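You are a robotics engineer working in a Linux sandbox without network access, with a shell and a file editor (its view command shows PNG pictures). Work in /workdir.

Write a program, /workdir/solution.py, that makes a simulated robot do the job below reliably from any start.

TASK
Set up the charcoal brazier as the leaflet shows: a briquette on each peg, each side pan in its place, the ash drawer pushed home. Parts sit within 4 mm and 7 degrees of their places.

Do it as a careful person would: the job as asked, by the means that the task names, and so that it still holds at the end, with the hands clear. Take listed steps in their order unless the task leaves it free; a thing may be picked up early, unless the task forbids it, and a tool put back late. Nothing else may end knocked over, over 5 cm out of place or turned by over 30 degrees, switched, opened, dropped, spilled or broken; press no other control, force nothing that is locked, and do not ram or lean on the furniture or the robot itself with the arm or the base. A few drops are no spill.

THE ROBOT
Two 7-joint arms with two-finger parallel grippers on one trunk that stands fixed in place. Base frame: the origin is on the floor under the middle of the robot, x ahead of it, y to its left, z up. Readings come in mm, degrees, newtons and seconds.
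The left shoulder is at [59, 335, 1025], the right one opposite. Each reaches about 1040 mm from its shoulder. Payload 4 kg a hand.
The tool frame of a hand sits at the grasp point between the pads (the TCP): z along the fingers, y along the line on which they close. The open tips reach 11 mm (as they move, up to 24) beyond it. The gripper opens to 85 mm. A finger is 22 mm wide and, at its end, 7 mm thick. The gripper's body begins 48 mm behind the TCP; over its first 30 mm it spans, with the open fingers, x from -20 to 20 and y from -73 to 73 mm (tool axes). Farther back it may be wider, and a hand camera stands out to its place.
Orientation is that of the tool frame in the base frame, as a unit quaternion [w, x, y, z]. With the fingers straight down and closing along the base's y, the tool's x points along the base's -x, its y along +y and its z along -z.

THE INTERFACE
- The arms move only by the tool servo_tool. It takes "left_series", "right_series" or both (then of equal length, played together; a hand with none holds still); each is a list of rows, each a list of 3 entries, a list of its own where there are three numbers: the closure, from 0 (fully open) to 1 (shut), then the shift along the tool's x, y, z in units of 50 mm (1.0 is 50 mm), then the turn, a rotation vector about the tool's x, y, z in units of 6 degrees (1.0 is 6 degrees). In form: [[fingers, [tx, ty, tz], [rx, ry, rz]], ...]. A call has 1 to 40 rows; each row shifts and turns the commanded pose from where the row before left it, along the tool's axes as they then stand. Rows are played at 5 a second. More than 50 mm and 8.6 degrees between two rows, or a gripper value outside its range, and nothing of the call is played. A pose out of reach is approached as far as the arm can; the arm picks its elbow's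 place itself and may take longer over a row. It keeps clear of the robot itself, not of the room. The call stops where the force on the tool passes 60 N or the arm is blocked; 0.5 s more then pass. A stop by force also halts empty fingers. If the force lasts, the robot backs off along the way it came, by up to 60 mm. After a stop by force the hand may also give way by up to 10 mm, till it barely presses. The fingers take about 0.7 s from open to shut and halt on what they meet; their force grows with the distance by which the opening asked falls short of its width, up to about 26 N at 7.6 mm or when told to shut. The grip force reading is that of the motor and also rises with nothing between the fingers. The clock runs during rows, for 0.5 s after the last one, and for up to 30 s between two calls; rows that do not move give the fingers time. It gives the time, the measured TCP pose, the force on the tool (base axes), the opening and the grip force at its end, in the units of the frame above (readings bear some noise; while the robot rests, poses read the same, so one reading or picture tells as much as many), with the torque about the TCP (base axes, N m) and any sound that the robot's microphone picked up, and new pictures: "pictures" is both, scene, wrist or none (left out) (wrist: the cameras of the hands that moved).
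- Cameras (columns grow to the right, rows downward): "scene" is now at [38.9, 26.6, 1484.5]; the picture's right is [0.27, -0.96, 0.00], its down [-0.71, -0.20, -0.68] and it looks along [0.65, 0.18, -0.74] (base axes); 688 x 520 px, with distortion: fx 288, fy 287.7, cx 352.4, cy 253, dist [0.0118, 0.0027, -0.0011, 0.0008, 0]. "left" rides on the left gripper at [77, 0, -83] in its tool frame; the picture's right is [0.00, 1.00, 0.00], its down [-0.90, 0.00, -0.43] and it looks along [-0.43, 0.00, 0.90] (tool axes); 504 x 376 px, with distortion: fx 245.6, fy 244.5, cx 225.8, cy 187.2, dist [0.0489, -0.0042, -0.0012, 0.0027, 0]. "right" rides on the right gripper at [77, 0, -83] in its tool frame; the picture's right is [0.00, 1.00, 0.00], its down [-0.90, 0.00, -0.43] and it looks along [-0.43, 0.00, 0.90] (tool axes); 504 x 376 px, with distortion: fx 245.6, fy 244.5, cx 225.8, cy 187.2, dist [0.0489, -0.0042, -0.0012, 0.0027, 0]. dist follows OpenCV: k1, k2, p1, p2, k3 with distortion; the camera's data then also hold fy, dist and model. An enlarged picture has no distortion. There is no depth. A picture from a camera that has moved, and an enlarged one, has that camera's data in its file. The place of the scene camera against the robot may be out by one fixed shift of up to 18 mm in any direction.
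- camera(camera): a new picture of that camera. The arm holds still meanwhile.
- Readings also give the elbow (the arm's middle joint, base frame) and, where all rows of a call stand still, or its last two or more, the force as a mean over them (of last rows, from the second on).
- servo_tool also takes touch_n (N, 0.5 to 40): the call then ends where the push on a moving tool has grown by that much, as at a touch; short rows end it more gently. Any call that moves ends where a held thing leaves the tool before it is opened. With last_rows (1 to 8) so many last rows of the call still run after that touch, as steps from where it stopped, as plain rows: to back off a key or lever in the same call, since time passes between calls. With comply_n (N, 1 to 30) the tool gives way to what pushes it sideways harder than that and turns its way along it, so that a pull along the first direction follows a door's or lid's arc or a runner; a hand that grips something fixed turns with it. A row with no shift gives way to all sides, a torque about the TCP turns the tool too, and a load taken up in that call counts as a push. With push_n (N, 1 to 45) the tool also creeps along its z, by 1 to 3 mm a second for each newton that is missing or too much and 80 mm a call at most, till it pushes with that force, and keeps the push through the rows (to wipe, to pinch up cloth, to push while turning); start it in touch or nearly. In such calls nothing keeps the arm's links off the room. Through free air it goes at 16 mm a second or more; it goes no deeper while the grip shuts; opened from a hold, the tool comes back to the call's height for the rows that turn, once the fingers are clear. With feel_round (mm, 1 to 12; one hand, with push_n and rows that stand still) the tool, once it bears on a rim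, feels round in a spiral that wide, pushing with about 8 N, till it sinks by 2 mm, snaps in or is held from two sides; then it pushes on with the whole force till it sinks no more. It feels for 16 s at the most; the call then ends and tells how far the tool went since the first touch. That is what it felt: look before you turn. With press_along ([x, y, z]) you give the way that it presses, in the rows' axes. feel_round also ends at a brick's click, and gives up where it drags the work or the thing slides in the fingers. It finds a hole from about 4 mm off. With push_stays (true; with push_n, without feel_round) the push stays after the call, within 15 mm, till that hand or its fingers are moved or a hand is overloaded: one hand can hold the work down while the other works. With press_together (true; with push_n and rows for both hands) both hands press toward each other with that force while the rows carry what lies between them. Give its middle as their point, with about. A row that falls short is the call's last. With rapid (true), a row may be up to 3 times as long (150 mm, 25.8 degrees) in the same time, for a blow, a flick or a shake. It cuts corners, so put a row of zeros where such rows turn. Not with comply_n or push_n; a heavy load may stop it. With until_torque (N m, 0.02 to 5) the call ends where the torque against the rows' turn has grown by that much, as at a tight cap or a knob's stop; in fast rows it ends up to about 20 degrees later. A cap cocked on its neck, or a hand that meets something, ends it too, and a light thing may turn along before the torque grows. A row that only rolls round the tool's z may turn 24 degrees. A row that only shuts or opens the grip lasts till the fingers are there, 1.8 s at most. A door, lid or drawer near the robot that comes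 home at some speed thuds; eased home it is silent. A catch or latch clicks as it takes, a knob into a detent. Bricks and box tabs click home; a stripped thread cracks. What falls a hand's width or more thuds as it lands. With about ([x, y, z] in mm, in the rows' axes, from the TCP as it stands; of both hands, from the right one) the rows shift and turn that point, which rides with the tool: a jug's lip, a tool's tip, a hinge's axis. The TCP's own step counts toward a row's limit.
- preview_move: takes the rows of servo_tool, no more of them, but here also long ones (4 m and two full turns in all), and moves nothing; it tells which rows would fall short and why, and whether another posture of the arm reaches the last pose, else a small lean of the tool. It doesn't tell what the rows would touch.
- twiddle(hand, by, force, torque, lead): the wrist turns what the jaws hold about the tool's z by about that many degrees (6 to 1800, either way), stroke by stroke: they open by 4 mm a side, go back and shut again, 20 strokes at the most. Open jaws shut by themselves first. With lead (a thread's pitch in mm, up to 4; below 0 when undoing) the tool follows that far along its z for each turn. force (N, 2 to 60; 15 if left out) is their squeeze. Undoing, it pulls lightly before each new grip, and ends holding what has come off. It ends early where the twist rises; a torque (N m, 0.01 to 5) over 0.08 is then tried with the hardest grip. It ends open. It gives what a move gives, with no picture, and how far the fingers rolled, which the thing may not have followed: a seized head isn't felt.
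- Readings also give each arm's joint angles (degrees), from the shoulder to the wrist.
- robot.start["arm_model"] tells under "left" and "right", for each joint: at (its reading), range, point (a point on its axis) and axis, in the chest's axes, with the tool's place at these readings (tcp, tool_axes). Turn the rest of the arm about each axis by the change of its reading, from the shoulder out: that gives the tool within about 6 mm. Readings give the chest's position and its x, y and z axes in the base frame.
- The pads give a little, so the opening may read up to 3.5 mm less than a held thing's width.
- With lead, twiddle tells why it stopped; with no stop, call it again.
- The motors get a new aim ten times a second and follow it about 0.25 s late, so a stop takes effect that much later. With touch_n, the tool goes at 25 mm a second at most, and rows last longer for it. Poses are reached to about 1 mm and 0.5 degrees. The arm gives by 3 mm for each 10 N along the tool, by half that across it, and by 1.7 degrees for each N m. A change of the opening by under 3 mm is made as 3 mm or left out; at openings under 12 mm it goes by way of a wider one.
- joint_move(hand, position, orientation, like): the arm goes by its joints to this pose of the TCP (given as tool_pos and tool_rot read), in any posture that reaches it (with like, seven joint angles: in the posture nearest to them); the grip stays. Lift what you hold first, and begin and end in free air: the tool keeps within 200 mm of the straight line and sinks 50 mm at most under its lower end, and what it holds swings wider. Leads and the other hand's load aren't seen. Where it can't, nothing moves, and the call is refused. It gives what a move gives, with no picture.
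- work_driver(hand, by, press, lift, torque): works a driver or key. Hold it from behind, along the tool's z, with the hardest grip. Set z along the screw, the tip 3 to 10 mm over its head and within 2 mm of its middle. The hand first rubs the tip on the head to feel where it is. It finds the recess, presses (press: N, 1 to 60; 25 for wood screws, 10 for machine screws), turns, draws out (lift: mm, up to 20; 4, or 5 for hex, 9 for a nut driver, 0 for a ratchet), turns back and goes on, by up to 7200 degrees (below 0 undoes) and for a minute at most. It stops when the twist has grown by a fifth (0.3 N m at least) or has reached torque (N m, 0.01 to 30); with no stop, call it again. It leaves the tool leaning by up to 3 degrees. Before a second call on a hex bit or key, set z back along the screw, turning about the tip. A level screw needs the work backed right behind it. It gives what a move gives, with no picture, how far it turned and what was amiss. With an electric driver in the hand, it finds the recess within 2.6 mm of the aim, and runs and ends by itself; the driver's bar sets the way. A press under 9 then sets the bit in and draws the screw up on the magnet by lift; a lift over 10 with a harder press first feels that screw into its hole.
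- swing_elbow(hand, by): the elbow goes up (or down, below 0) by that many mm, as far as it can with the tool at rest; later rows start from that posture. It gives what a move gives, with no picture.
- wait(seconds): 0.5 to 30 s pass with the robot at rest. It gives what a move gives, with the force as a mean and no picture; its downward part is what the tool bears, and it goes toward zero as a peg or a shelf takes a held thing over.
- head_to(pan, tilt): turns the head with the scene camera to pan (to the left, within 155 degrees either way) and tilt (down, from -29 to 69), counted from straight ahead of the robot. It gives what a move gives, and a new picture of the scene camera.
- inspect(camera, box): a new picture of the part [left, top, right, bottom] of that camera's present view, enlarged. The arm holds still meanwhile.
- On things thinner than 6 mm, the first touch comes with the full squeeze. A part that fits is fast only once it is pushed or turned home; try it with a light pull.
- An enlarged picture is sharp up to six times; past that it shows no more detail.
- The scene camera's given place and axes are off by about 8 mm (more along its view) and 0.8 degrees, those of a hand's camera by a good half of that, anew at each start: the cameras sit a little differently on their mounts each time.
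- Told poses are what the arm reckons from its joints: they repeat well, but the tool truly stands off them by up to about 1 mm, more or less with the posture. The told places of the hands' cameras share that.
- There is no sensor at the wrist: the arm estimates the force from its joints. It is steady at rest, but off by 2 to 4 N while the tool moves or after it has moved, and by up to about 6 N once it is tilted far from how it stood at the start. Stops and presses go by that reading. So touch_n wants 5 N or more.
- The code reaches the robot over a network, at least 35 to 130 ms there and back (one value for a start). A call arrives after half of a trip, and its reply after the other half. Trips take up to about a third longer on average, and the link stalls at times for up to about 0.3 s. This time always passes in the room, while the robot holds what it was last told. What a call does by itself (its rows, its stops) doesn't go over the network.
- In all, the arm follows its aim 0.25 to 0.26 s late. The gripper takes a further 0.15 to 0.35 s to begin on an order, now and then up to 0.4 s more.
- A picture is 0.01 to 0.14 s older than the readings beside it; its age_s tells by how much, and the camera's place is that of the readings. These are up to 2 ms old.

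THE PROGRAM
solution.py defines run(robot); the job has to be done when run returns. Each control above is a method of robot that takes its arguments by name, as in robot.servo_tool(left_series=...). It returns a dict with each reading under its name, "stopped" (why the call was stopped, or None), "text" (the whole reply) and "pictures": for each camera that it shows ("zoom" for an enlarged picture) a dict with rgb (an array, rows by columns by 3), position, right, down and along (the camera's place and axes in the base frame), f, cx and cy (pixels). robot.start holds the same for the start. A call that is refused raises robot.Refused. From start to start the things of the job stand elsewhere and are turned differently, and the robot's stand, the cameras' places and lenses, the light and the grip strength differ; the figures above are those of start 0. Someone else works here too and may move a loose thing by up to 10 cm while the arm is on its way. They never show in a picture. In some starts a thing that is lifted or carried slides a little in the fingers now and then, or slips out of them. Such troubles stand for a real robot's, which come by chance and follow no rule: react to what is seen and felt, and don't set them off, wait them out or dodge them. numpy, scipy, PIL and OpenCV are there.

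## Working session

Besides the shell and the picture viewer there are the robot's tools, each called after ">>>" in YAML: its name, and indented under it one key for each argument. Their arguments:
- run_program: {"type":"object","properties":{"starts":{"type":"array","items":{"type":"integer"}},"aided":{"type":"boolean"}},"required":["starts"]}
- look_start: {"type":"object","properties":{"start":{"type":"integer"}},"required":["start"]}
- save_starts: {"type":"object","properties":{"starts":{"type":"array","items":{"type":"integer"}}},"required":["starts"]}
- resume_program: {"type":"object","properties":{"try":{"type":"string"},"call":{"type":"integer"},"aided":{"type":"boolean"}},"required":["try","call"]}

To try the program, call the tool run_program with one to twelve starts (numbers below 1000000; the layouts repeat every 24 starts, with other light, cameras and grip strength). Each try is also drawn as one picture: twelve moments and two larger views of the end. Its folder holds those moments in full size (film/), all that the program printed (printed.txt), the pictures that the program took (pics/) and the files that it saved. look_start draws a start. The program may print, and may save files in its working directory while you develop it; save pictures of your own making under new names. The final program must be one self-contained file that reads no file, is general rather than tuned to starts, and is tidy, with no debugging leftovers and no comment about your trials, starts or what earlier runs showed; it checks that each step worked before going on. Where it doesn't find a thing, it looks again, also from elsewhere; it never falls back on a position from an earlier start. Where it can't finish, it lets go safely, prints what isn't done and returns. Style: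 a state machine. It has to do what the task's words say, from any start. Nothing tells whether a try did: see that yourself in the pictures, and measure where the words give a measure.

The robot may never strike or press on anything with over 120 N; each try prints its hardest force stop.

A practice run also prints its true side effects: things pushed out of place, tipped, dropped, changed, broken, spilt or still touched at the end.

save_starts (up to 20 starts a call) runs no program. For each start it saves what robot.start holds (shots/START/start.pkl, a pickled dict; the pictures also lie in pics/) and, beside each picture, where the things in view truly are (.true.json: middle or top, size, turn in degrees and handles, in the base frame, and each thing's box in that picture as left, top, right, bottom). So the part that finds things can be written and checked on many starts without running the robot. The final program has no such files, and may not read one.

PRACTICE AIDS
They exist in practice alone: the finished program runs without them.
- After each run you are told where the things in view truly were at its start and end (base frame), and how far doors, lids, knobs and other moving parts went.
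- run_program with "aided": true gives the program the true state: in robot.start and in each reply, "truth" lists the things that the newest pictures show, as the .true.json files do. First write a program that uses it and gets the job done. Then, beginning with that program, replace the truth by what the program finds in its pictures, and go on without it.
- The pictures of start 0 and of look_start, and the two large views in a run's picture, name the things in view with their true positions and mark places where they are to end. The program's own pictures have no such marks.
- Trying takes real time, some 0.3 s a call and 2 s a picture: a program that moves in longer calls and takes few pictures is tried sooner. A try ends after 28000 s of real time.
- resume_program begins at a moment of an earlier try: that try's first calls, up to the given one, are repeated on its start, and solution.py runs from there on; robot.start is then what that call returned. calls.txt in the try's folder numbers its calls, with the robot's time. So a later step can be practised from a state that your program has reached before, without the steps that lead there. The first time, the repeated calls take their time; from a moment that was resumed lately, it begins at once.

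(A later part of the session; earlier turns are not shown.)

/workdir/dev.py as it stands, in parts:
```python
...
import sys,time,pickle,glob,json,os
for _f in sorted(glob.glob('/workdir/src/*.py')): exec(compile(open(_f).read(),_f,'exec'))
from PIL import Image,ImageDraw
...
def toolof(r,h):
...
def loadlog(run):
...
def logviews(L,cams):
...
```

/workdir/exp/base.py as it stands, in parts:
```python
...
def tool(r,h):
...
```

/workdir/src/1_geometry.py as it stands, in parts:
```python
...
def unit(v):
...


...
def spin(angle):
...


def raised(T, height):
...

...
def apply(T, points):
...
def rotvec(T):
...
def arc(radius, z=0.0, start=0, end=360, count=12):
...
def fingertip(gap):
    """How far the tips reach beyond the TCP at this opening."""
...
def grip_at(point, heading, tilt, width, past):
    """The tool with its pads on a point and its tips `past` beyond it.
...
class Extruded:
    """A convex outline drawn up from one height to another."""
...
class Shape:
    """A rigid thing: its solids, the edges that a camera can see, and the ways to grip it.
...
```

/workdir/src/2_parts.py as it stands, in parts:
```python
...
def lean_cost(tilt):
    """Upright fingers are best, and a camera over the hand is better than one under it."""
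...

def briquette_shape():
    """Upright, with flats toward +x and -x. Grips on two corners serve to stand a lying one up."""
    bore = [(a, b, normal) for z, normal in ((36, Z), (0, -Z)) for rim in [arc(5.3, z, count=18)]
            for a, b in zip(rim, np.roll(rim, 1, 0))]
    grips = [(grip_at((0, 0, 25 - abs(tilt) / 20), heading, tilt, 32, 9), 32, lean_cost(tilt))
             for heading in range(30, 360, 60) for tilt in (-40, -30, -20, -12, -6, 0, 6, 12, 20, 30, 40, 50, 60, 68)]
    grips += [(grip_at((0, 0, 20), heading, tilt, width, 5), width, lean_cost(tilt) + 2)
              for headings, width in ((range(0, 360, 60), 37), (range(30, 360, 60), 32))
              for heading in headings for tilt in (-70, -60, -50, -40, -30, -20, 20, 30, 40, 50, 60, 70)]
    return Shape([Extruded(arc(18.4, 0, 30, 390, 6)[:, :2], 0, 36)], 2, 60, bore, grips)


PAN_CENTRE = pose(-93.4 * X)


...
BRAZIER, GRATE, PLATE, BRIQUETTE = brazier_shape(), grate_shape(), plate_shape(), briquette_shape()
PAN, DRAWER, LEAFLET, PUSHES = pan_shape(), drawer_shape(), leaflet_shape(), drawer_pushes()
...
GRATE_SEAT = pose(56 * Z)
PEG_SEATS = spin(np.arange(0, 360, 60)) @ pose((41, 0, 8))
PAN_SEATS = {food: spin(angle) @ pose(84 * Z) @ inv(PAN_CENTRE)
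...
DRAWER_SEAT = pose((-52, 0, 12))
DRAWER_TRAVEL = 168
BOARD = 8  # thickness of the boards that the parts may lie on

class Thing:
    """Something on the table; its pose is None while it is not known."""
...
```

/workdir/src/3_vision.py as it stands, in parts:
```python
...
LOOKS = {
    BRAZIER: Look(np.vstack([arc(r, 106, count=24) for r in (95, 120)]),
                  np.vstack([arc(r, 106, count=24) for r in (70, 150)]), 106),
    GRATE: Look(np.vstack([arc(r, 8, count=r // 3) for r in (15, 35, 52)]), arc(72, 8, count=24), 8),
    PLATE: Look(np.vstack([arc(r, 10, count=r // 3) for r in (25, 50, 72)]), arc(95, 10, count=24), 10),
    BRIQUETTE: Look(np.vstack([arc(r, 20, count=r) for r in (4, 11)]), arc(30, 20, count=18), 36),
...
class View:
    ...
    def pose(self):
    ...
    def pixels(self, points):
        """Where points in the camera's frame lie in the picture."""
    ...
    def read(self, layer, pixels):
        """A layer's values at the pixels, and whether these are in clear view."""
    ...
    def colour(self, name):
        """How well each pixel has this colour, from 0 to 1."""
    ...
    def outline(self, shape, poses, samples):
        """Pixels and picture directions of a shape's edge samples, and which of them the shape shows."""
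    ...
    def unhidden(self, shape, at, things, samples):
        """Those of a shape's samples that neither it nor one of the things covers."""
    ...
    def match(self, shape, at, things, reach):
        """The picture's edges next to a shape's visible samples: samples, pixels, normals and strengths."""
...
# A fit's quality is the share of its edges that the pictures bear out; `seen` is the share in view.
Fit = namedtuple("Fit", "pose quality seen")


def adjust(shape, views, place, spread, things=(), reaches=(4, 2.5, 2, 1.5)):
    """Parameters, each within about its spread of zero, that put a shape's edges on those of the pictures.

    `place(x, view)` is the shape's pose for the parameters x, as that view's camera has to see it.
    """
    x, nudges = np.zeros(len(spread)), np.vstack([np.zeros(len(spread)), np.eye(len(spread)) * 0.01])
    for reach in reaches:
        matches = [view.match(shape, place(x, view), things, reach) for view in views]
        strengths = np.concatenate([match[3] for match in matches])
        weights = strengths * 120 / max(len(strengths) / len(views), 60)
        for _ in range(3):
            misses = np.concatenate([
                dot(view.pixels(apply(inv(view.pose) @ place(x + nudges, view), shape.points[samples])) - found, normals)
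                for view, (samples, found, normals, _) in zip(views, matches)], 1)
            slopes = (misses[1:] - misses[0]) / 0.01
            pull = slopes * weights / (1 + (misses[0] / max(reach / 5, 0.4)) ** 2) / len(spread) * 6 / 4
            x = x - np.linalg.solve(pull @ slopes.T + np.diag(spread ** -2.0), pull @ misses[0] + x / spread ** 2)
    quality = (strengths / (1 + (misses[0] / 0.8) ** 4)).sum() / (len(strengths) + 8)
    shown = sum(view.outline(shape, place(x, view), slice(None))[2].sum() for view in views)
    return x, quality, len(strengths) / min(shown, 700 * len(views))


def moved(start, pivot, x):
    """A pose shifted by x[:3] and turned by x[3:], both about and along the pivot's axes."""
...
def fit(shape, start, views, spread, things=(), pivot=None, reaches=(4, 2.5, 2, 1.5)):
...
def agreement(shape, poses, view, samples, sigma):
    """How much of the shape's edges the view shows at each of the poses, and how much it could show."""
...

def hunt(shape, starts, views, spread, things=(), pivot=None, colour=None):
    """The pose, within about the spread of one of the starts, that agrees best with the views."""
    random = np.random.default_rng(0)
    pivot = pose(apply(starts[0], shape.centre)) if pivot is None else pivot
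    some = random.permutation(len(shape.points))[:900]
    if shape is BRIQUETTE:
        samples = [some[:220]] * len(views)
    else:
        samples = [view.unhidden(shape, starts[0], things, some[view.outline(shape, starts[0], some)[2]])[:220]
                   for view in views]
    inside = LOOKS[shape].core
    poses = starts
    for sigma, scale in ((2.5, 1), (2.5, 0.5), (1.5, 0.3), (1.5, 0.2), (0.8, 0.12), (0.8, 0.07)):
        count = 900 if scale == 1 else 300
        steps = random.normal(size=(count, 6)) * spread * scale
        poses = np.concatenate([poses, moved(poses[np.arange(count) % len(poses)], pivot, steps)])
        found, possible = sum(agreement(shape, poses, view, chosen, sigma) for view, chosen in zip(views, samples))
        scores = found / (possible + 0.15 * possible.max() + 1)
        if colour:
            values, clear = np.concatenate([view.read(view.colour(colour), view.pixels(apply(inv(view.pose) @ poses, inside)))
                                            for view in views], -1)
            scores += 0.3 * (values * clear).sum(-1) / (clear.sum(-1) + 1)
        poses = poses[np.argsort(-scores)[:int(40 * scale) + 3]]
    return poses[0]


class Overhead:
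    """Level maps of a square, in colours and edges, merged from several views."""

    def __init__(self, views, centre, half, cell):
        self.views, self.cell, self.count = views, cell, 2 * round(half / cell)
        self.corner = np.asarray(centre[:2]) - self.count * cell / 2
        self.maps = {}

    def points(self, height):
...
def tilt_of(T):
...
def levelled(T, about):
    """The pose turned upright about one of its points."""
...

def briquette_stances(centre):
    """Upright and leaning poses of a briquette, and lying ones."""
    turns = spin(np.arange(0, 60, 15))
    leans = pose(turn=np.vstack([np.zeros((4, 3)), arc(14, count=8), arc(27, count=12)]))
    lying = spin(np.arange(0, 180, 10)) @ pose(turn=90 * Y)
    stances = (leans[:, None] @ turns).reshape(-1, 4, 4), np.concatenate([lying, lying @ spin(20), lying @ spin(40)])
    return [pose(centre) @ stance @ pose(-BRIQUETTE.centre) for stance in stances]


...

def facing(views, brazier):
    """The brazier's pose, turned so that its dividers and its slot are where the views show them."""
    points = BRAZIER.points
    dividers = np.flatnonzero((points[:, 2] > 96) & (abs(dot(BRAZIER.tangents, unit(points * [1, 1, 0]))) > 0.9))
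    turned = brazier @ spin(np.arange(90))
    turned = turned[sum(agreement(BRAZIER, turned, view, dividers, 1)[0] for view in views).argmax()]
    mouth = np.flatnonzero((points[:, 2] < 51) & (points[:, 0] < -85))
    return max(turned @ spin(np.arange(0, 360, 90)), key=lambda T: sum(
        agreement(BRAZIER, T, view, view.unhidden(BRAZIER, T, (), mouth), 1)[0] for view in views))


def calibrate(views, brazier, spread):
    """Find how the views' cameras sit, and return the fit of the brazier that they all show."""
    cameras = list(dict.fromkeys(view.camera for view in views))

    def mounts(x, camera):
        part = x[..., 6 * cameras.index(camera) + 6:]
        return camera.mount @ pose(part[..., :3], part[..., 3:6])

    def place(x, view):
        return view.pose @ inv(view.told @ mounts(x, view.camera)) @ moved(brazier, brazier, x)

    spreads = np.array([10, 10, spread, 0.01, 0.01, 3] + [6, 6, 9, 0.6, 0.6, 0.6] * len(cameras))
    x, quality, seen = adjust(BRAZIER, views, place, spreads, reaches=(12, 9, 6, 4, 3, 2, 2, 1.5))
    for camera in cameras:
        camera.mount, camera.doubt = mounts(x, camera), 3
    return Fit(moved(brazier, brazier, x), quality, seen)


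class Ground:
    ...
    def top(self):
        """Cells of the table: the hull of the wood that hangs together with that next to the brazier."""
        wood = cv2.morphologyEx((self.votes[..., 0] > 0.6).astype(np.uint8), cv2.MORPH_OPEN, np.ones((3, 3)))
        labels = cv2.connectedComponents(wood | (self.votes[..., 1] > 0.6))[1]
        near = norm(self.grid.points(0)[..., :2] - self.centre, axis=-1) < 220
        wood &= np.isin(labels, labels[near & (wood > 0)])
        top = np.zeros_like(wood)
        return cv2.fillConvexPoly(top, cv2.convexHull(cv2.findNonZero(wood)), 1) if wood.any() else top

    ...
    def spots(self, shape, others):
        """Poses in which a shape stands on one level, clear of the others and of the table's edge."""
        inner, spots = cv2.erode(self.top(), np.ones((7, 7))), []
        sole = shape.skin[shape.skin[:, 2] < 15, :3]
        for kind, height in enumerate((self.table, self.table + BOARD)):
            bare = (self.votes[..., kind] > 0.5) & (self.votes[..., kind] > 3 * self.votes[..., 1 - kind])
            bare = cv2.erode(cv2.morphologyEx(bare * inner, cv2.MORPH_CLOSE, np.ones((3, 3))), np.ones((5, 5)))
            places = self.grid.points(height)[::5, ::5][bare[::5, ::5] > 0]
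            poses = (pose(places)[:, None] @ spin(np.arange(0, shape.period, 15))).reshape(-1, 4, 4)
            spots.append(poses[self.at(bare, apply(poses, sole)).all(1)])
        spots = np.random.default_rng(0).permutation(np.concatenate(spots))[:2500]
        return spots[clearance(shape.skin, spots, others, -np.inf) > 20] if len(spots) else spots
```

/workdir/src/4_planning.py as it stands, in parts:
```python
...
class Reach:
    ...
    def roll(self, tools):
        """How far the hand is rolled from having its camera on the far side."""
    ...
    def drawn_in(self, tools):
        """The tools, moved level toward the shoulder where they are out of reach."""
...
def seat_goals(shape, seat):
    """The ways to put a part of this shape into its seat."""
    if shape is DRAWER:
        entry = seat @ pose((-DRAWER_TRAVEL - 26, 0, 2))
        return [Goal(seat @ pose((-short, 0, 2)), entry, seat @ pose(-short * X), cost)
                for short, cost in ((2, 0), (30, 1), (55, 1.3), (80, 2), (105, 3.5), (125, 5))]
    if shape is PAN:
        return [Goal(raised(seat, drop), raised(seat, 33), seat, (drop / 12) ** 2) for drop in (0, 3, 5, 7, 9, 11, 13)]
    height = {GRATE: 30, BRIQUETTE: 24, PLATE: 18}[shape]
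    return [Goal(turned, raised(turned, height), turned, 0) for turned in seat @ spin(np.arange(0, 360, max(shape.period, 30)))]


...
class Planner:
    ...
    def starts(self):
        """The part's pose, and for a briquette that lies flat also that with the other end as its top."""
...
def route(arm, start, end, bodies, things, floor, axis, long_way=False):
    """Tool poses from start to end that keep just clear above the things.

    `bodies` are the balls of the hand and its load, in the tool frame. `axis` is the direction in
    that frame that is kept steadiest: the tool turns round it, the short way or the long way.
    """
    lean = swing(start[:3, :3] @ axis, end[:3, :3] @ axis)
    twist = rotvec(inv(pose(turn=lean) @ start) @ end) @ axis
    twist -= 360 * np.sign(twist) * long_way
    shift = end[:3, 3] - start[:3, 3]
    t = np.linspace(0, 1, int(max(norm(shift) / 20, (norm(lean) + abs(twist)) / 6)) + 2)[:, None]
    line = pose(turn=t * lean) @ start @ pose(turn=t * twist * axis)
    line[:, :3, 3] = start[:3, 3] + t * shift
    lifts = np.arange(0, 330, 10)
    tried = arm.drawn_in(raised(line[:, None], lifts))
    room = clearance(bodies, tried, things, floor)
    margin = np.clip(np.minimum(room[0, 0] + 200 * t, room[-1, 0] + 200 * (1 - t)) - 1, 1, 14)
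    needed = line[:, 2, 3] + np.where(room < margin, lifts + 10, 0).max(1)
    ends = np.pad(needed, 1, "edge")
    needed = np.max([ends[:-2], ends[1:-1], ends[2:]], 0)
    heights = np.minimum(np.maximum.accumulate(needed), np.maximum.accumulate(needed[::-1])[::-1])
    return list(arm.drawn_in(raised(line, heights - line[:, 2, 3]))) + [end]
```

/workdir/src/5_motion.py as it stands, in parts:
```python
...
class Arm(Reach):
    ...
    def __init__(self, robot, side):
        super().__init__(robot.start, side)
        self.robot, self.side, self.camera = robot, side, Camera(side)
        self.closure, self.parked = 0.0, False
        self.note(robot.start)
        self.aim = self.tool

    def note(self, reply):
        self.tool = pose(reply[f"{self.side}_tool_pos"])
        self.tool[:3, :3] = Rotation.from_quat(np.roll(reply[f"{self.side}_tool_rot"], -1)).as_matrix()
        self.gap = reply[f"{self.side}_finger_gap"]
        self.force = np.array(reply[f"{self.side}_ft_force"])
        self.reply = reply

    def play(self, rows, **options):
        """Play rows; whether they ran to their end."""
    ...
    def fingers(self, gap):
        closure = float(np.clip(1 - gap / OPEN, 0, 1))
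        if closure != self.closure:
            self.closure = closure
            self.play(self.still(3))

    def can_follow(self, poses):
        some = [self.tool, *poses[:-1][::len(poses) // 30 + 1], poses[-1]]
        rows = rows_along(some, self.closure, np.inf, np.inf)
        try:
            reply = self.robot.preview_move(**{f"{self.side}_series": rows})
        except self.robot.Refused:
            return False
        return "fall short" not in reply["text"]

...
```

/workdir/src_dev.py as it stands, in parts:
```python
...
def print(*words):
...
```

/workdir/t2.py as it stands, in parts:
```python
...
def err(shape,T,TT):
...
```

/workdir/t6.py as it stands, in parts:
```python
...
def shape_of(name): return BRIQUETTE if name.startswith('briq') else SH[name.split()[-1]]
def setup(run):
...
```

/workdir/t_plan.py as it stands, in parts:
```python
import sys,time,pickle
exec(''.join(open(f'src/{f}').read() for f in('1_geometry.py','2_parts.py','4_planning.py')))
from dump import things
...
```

View /workdir/m.png

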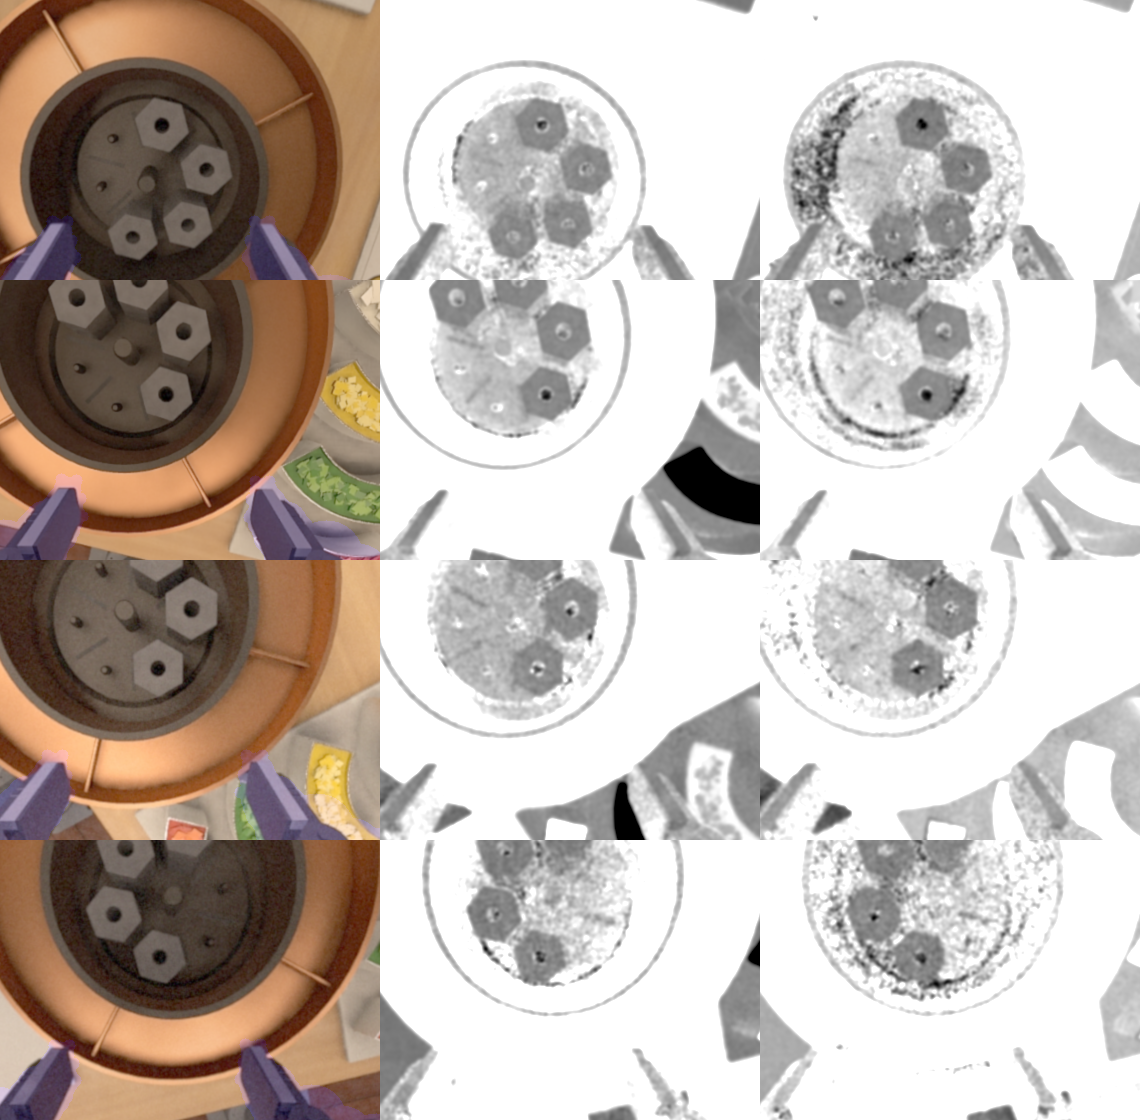

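```bash
cd /workdir && cp -r src src_v1 && python3 - <<'EOF'
import re
def sub(f,a,b,n=1):
    s=open(f).read(); assert s.count(a)>=1,(f,a); open(f,'w').write(s.replace(a,b) if n==0 else s.replace(a,b,n))
P='src/2_parts.py'
s=open(P).read(); a=s.index('def briquette_shape'); b=s.index('PAN_CENTRE = ')
s=s[:a]+'''def briquette_shape():
    """Upright, with flats toward +x and -x. Grips at its middle serve to stand a lying one up."""
    bore = [(a, b, normal) for z, normal in ((36, Z), (0, -Z)) for rim in [arc(5.3, z, count=18)]
            for a, b in zip(rim, np.roll(rim, 1, 0))]
    flats, corners = range(30, 360, 60), range(0, 360, 60)
    grips = [(spin(heading) @ grip_at((aside, 0, 25 - abs(tilt) / 20), 0, tilt, 32, 9), 32,
              lean_cost(tilt) + abs(aside) / 15) for heading in flats for aside in (-5, 0, 5)
             for tilt in (-40, -30, -20, -10, 0, 6, 12, 20, 30, 40, 50, 60, 68)]
    grips += [(grip_at((0, 0, 20), heading, tilt, width, 5), width, lean_cost(tilt) + width / 5 - 4.5)
              for headings, width in ((flats, 32), (corners, 37)) for heading in headings for tilt in range(-70, 71, 10)]
    return Shape([Extruded(arc(18.4, 0, 30, 390, 6)[:, :2], 0, 36)], 2, 60, bore, grips)


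'''+s[b:]
open(P,'w').write(s)
sub(P,"PEG_SEATS = spin(np.arange(0, 360, 60)) @ pose((41, 0, 8))","PEG_SEATS = spin(np.arange(0, 360, 60)) @ pose((41, 0, 8), 30 * Z)")
sub(P,"DRAWER_TRAVEL = 168\n","DRAWER_FRONT = np.array([-80.0, 0, 20])  # amid what shows of the drawer when it is home\nDRAWER_TRAVEL = 168\nDRAWER_HELD = 127  # no farther out than this, the slot holds the drawer\n")

V='src/3_vision.py'
sub(V,'''    "rust":''','''    "charcoal": ((-3.0, -0.45), (-0.45, -0.28), (-0.7, -0.48)),
    "rust":''')
sub(V,'''    quality = (strengths / (1 + (misses[0] / 0.8) ** 4)).sum() / (len(strengths) + 8)
''','''    close = (strengths / (1 + (misses[0] / 0.8) ** 4)).sum() / (len(strengths) + 8)
    found, possible = sum(agreement(shape, place(x, view), view, match[0], 0.6) for view, match in zip(views, matches))
    quality = np.sqrt(close * max(found, 0) / (possible + 8))
''')
s=open(V).read(); a=s.index('def hunt'); b=s.index('class Overhead')
s=s[:a]+'''def hunt(shape, starts, views, spread, things=(), pivot=None, colour=None, caution=0):
    """The pose, within about the spread of one of the starts, that agrees best with the views.

    With caution, a pose has to agree the better the farther it is from the first start.
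    """
    random = np.random.default_rng(0)
    pivot = pose(apply(starts[0], shape.centre)) if pivot is None else pivot
    some = random.permutation(len(shape.points))[:900]
    if shape is BRIQUETTE:
        samples = [some[:220]] * len(views)
    else:
        samples = [view.unhidden(shape, starts[0], things, some[view.outline(shape, starts[0], some)[2]])[:220]
                   for view in views]
    poses = starts
    for sigma, scale in ((2.5, 1), (2.5, 0.5), (1.5, 0.3), (1.5, 0.2), (0.8, 0.12), (0.8, 0.07)):
        count = 900 if scale == 1 else 300
        steps = random.normal(size=(count, 6)) * spread * scale
        poses = np.concatenate([poses, moved(poses[np.arange(count) % len(poses)], pivot, steps)])
        found, possible = sum(agreement(shape, poses, view, chosen, sigma) for view, chosen in zip(views, samples))
        scores = found / (possible + 0.15 * possible.max() + 1)
        if colour:
            cores = apply(poses, LOOKS[shape].core)
            values, clear = np.concatenate([view.read(view.colour(colour), view.pixels(apply(inv(view.pose), cores)))
                                            for view in views], -1)
            scores += 0.3 * (values * clear).sum(-1) / (clear.sum(-1) + 1)
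        if caution:
            steps = inv(pivot) @ poses @ inv(starts[0]) @ pivot
            scores -= caution * norm(np.c_[steps[:, :3, 3], rotvec(steps)] / spread, axis=1) ** 2
        poses = poses[np.argsort(-scores)[:int(40 * scale) + 3]]
    return poses[0]


'''+s[b:]
open(V,'w').write(s)
EOF
cat > t10.py <<'EOF'
"""in-hand estimate vs truth on old runs"""
from t6 import *
from multiprocessing import Pool
def one(run):
    L,tr,cams,B=setup(run); V={v.call:v for v in logviews(L,cams)}; br=Thing('b',BRAZIER); br.pose=B; out=[]
    for l in tr:
        m=re.match(r'\[(\d+)\] +examine (.*) q',l)
        if m: name=m[2]
        m=re.match(r'\[(\d+)\] +move (\w+) (\S+) w(\S+)',l)
        if m: side=m[2]; w=float(m[4]); first=True
        m=re.match(r'\[(\d+)\] +in hand q(\S+) \S+ at\[(.*?)\] yaw(\S+) tilt(\S+) \[(.*?)\]',l)
        if m and first:
            first=False; n=int(m[1]); S=shape_of(name); d=np.array([float(x) for x in m[6].split()])
            E=pose([float(x) for x in m[3].split()])@spin(float(m[4])-d[5])@pose(-d[:3])
            k=max(i for i in range(n) if isinstance(L[i][2],dict) and side+'_tool_pos' in L[i][2]); tool=toolof(L[k][2],side)
            pads=tool@pose((fingertip(w)-8)*Z); o=f'{n} {name[:9]:9s} '; TT=L[n][2]['truth']; o+='exp '+err(S,E,TT).ljust(38)
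            for spread,c in ((np.array([2,.8,3,1,2,1]),.006),):
                f=fit(S,hunt(S,E[None],[V[n]],spread,[br],pads,caution=c),[V[n]],spread/2,[br],pads,reaches=(2,1.5))
                o+=f' | q{f.quality:.2f} s{f.seen:.2f} '+err(S,f.pose,TT)
            out.append(o)
    return out
for o in Pool(2).map(one,sys.argv[1:]): print('\n'.join(o))
EOF
python3 t10.py 010_start1 010_start3 010_start5 | grep -v ^runs
```

```text
88 fire grat exp d[ 0.4 -0.2  1.2] yaw0.1 tilt0/0       | q0.76 s0.72 d[0.9 0.  0.6] yaw0.4 tilt0/0
115 briquette exp d[ 1.1  0.1 -1.7] yaw0.3 tilt0/0       | q0.69 s0.62 d[ 0.1  0.4 -0.4] yaw0.1 tilt1/0
144 briquette exp d[-0.1 -0.  -0.9] yaw0.0 tilt0/1       | q0.72 s0.63 d[-0.2  0.2 -0.6] yaw-0.2 tilt0/1
171 briquette exp d[ 0.  -0.3  0.4] yaw0.0 tilt0/0       | q0.73 s0.61 d[-0.2  0.3 -0.5] yaw0.1 tilt1/0
223 briquette exp d[-0.9 -0.1 -0.9] yaw-0.6 tilt0/0      | q0.65 s0.62 d[ 0.   0.4 -0.7] yaw-0.1 tilt1/0
251 briquette exp d[0.7 1.1 3.1] yaw-0.5 tilt0/5         | q0.72 s0.61 d[-0.2  1.1  0.9] yaw-0.4 tilt3/5
280 briquette exp d[-0.1 -0.1 -0.4] yaw-0.1 tilt0/0      | q0.81 s0.61 d[ 0.6  0.5 -0.6] yaw-0.7 tilt0/0
302 briquette exp d[-0.2  0.  -0.5] yaw0.4 tilt0/0       | q0.72 s0.61 d[-0.1  1.1  0. ] yaw0.2 tilt1/0
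330 kimchi pa exp d[-1.9 -1.   1.3] yaw-1.0 tilt0/3      | q0.73 s0.62 d[-0.6 -0.1  1.7] yaw-1.6 tilt1/3
358 corn pan  exp d[-0.5 -0.2 -2.8] yaw0.2 tilt0/4       | q0.67 s0.63 d[-1.8  1.  -1.3] yaw0.3 tilt1/4
387 chilli pa exp d[ 0.6 -1.4  6.2] yaw-0.1 tilt0/0      | q0.82 s0.63 d[1.1 0.  1.9] yaw-0.3 tilt1/0
442 garlic pa exp d[-0.7 -0.  -3.9] yaw-0.2 tilt0/0      | q0.67 s0.59 d[-0.1 -0.  -3.5] yaw-1.2 tilt1/0
483 grill pla exp d[ 1.  -0.4  3.3] yaw0.3 tilt0/0       | q0.90 s0.68 d[-0.1  0.1  0.2] yaw-0.0 tilt0/0
511 ash drawe exp d[-0.1 -1.2 -1. ] yaw0.0 tilt0/1       | q0.64 s0.24 d[-0.   0.4 -0.9] yaw0.6 tilt0/1
87 fire grat exp d[0.3 0.4 0.8] yaw0.4 tilt0/0          | q0.75 s0.61 d[ 0.3 -1.2  1.5] yaw0.3 tilt0/0
120 briquette exp d[0.  0.6 1.1] yaw0.0 tilt0/0          | q0.72 s0.60 d[-1.2  1.8 -2.1] yaw-0.8 tilt6/0
149 briquette exp d[0.  0.2 0.9] yaw-0.8 tilt0/1         | q0.75 s0.58 d[ 0.6 -0.6  0.9] yaw-0.9 tilt1/1
191 briquette exp d[-0.1 -0.   1.3] yaw-0.3 tilt0/0      | q0.66 s0.61 d[ 0.4 -1.1  0.4] yaw-0.1 tilt1/0
224 briquette exp d[0.  0.  1.1] yaw0.1 tilt0/0          | q0.71 s0.60 d[ 0.4 -1.   0.9] yaw-0.1 tilt1/0
276 briquette exp d[-0.2  0.5 -0.8] yaw0.3 tilt0/1       | q0.73 s0.58 d[ 0.2 -0.9  1.6] yaw0.3 tilt1/1
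307 briquette exp d[1.2 1.1 0.1] yaw0.0 tilt0/1          | q0.57 s0.08 d[1.5 0.3 0.6] yaw-0.4 tilt1/1
332 briquette exp d[-1.   0.8  0.6] yaw0.1 tilt0/0       | q0.77 s0.63 d[-0.5 -1.3  0.8] yaw0.1 tilt0/0
363 briquette exp d[ 1.  -0.   1.4] yaw0.4 tilt0/0       | q0.71 s0.57 d[0.7 0.2 2. ] yaw0.5 tilt1/0
390 briquette exp d[1.5 1.5 2.2] yaw-0.1 tilt0/2         | q0.81 s0.57 d[ 0.6 -0.1  1.4] yaw0.5 tilt2/2
416 briquette exp d[-0.8 -1.1  1.7] yaw0.0 tilt0/0       | q0.62 s0.63 d[-1.2 -1.2  1.2] yaw0.1 tilt0/0
445 kimchi pa exp d[ 0.5 -0.4 -1.2] yaw-0.6 tilt0/2      | q0.85 s0.56 d[-0.2 -1.3  0.5] yaw-0.7 tilt1/2
476 corn pan  exp d[ 1.8 -0.7 -1.7] yaw1.9 tilt0/0       | q0.72 s0.50 d[ 1.8 -0.   1.5] yaw0.4 tilt0/0
501 corn pan  exp d[ 0.2  0.4 -1.5] yaw-0.1 tilt0/1      | q0.71 s0.61 d[ 0.2 -0.2  0.7] yaw-0.1 tilt1/1
534 chilli pa exp d[-0.3  0.4  0.6] yaw-1.2 tilt0/2      | q0.84 s0.50 d[-0.6  0.2  1.7] yaw-0.6 tilt1/2
562 garlic pa exp d[ 2.1  2.2 -1. ] yaw1.2 tilt0/1       | q0.77 s0.27 d[ 0.8  1.1 -0.3] yaw-0.6 tilt0/1
594 grill pla exp d[-0.5  0.1  0.7] yaw0.1 tilt0/1       | q0.91 s0.64 d[-0.5 -0.9  1.1] yaw0.1 tilt1/1
625 ash drawe exp d[ 0.5 -0.5  4.6] yaw-0.1 tilt0/3      | q0.74 s0.17 d[ 0.9 -2.7 -0.6] yaw-0.1 tilt2/3
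95 fire grat exp d[-0.6  0.7 -1. ] yaw0.2 tilt0/0       | q0.69 s0.61 d[ 1.4 -1.1  0.9] yaw0.4 tilt0/0
123 briquette exp d[ 0.3 -0.4  0.1] yaw-0.1 tilt0/0      | q0.60 s0.62 d[ 1.1 -0.3 -0.4] yaw0.1 tilt1/0
152 briquette exp d[0.9 1.5 3.5] yaw0.2 tilt0/0          | q0.63 s0.63 d[1.8 0.7 0.5] yaw0.2 tilt1/0
211 briquette exp d[1.3 1.7 0.3] yaw-0.1 tilt0/0         | q0.68 s0.59 d[ 1.7 -0.2 -0.3] yaw-1.2 tilt1/0
238 briquette exp d[ 1.5 -0.6  0.3] yaw0.1 tilt0/1       | q0.60 s0.63 d[1.4 0.3 0. ] yaw-0.4 tilt0/1
269 briquette exp d[-1.4 -0.3 -0.2] yaw0.1 tilt0/1       | q0.71 s0.65 d[ 0.7 -0.  -0.9] yaw0.4 tilt0/1
```

```bash
cd /workdir && cat > edit.py <<'EOF'
def sub(f,a,b):
    f='/workdir/src/'+f; s=open(f).read(); assert s.count(a)==1,(f,s.count(a),a); open(f,'w').write(s.replace(a,b))
def cut(f,a,b,new):
    """replace from marker a up to (not including) marker b"""
    f='/workdir/src/'+f; s=open(f).read(); assert s.count(a)==1,(f,s.count(a),a); i=s.index(a); j=s.index(b,i+1) if b else len(s); open(f,'w').write(s[:i]+new+s[j:])
G,P,V,N,M,J='1_geometry.py','2_parts.py','3_vision.py','4_planning.py','5_motion.py','6_job.py'
EOF
python3 - <<'EOF'
from edit import *
cut(V,'def briquette_stances','def facing','''def stances(shape, guess):
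    """Sets of poses to begin a hunt from: at the guess, leaning there, and for a briquette also lying."""
    centre = apply(guess, shape.centre)
    turns = spin(np.arange(0, shape.period, 4) if shape.period < 360 else [0])
    if shape in (BRAZIER, LEAFLET):
        return [guess[None]]
    leans = pose(turn=np.vstack([arc(8, count=6), arc(16, count=10), arc(27, count=14)]))
    leaning = (pose(centre) @ leans @ pose(-centre) @ levelled(guess, shape.centre))[:, None] @ turns[::2]
    leaning = leaning.reshape(-1, 4, 4)
    feet = [apply(T, shape.skin[:, :3])[..., 2].min(-1) for T in (guess, leaning)]
    sets = [guess @ turns, raised(leaning, feet[0] - feet[1])]
    if shape is BRIQUETTE:
        lying = (spin(np.arange(0, 180, 10)) @ pose(turn=90 * Y))[:, None] @ spin(np.array([0, 20, 40]))
        sets.append(pose(centre) @ lying.reshape(-1, 4, 4) @ pose(-shape.centre))
    return sets


def pin_down(thing, guess, views, things, slack=4):
    """The fit of a thing that stands within about `slack` of the guess, level or leaning."""
    shape = thing.shape
    lean = 1 if shape in (BRAZIER, LEAFLET) else 4
    spread = np.array([slack, slack, lean, lean, lean, min(slack, 8) * 100 / max(shape.radius, 100)])
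    guesses = [guess] + [hunt(shape, starts, views, spread, things, colour=thing.colour) for starts in stances(shape, guess)]
    fits = [fit(shape, start, views, spread, things) for start in guesses]
    best = fits[np.argmax([found.quality + 0.02 * (found is fits[0]) for found in fits])]
    if tilt_of(best.pose) > 12:
        return best
    level = fit(shape, levelled(best.pose, shape.centre), views, (2, 2, lean, 0.01, 0.01, 3), things, reaches=(3, 2, 1.5))
    return level if lean == 1 or level.quality > best.quality - 0.02 else best


''')
sub(V,'''    for camera in cameras:
        camera.mount, camera.doubt''','''    for camera in cameras * (quality > CONVINCING):
        camera.mount, camera.doubt''')
sub(V,'''Fit = namedtuple("Fit", "pose quality seen")
''','''Fit = namedtuple("Fit", "pose quality seen")
CONVINCING = 0.48  # the least quality that is believed
''')
sub(V,'''        return cv2.fillConvexPoly(top, cv2.convexHull(cv2.findNonZero(wood)), 1) if wood.any() else top''',
'''        if wood.any():
            cv2.fillConvexPoly(top, cv2.convexHull(cv2.findNonZero(wood)), 1)
        return cv2.erode(top, np.ones((5, 5)))''')
sub(V,'cv2.erode(self.top(), np.ones((7, 7)))','cv2.erode(self.top(), np.ones((3, 3)))')
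sub(V,'''"""Cells of the table: the hull''','''"""Cells inside the table's edge: the hull''')
sub(N,'''    return list(arm.drawn_in(raised(line, heights - line[:, 2, 3]))) + [end]''',
'''    path = arm.drawn_in(raised(line, heights - line[:, 2, 3]))
    rest = path[-1, :3, 3] - end[:3, 3]
    return [*path, *pose(np.outer(np.arange(0, min(norm(rest), 60) + 0.1, 12)[::-1], unit(rest))) @ end]''')
sub(N,'(125, 5))]','(DRAWER_HELD - 2, 5))]')
sub(M,'''        self.force = np.array(reply[f"{self.side}_ft_force"])
        self.reply = reply
''','''        self.reply = reply
        self.lost = self.lost or "left the tool" in (reply.get("stopped") or "")
''')
sub(M,'self.closure, self.parked = 0.0, False','self.closure, self.parked, self.lost = 0.0, False, False')
sub(M,'''            self.closure = closure
''','''            self.closure, self.lost = closure, False
''')
sub(M,'''    def can_follow''','''    def holds(self, width):
        return not self.lost and max(width - 6.5, 1) < self.gap < width + 6.5

    def can_follow''')
EOF
python3 - <<'EOF'
import sys; sys.path.insert(0,'/workdir')
from dev import *
L=loadlog('010_start3'); print([L[k][2].get('left_finger_gap') for k in range(646,656)], L[0][2].keys())
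EOF
```

```text
[85.1, None, 85.1, 85.1, None, 85.1, 85.1, 85.1, 85.1, None] dict_keys(['stopped', 'text', 't', 'left_tool_pos', 'left_tool_rot', 'left_ft_force', 'left_ft_torque', 'left_finger_gap', 'left_grip_force', 'left_joint angles', 'left_elbow', 'right_tool_pos', 'right_tool_rot', 'right_ft_force', 'right_ft_torque', 'right_finger_gap', 'right_grip_force', 'right_joint angles', 'right_elbow', 'chest position', 'chest axes', 'head pan, tilt', 'truth', 'pictures', 'arm_model'])
```

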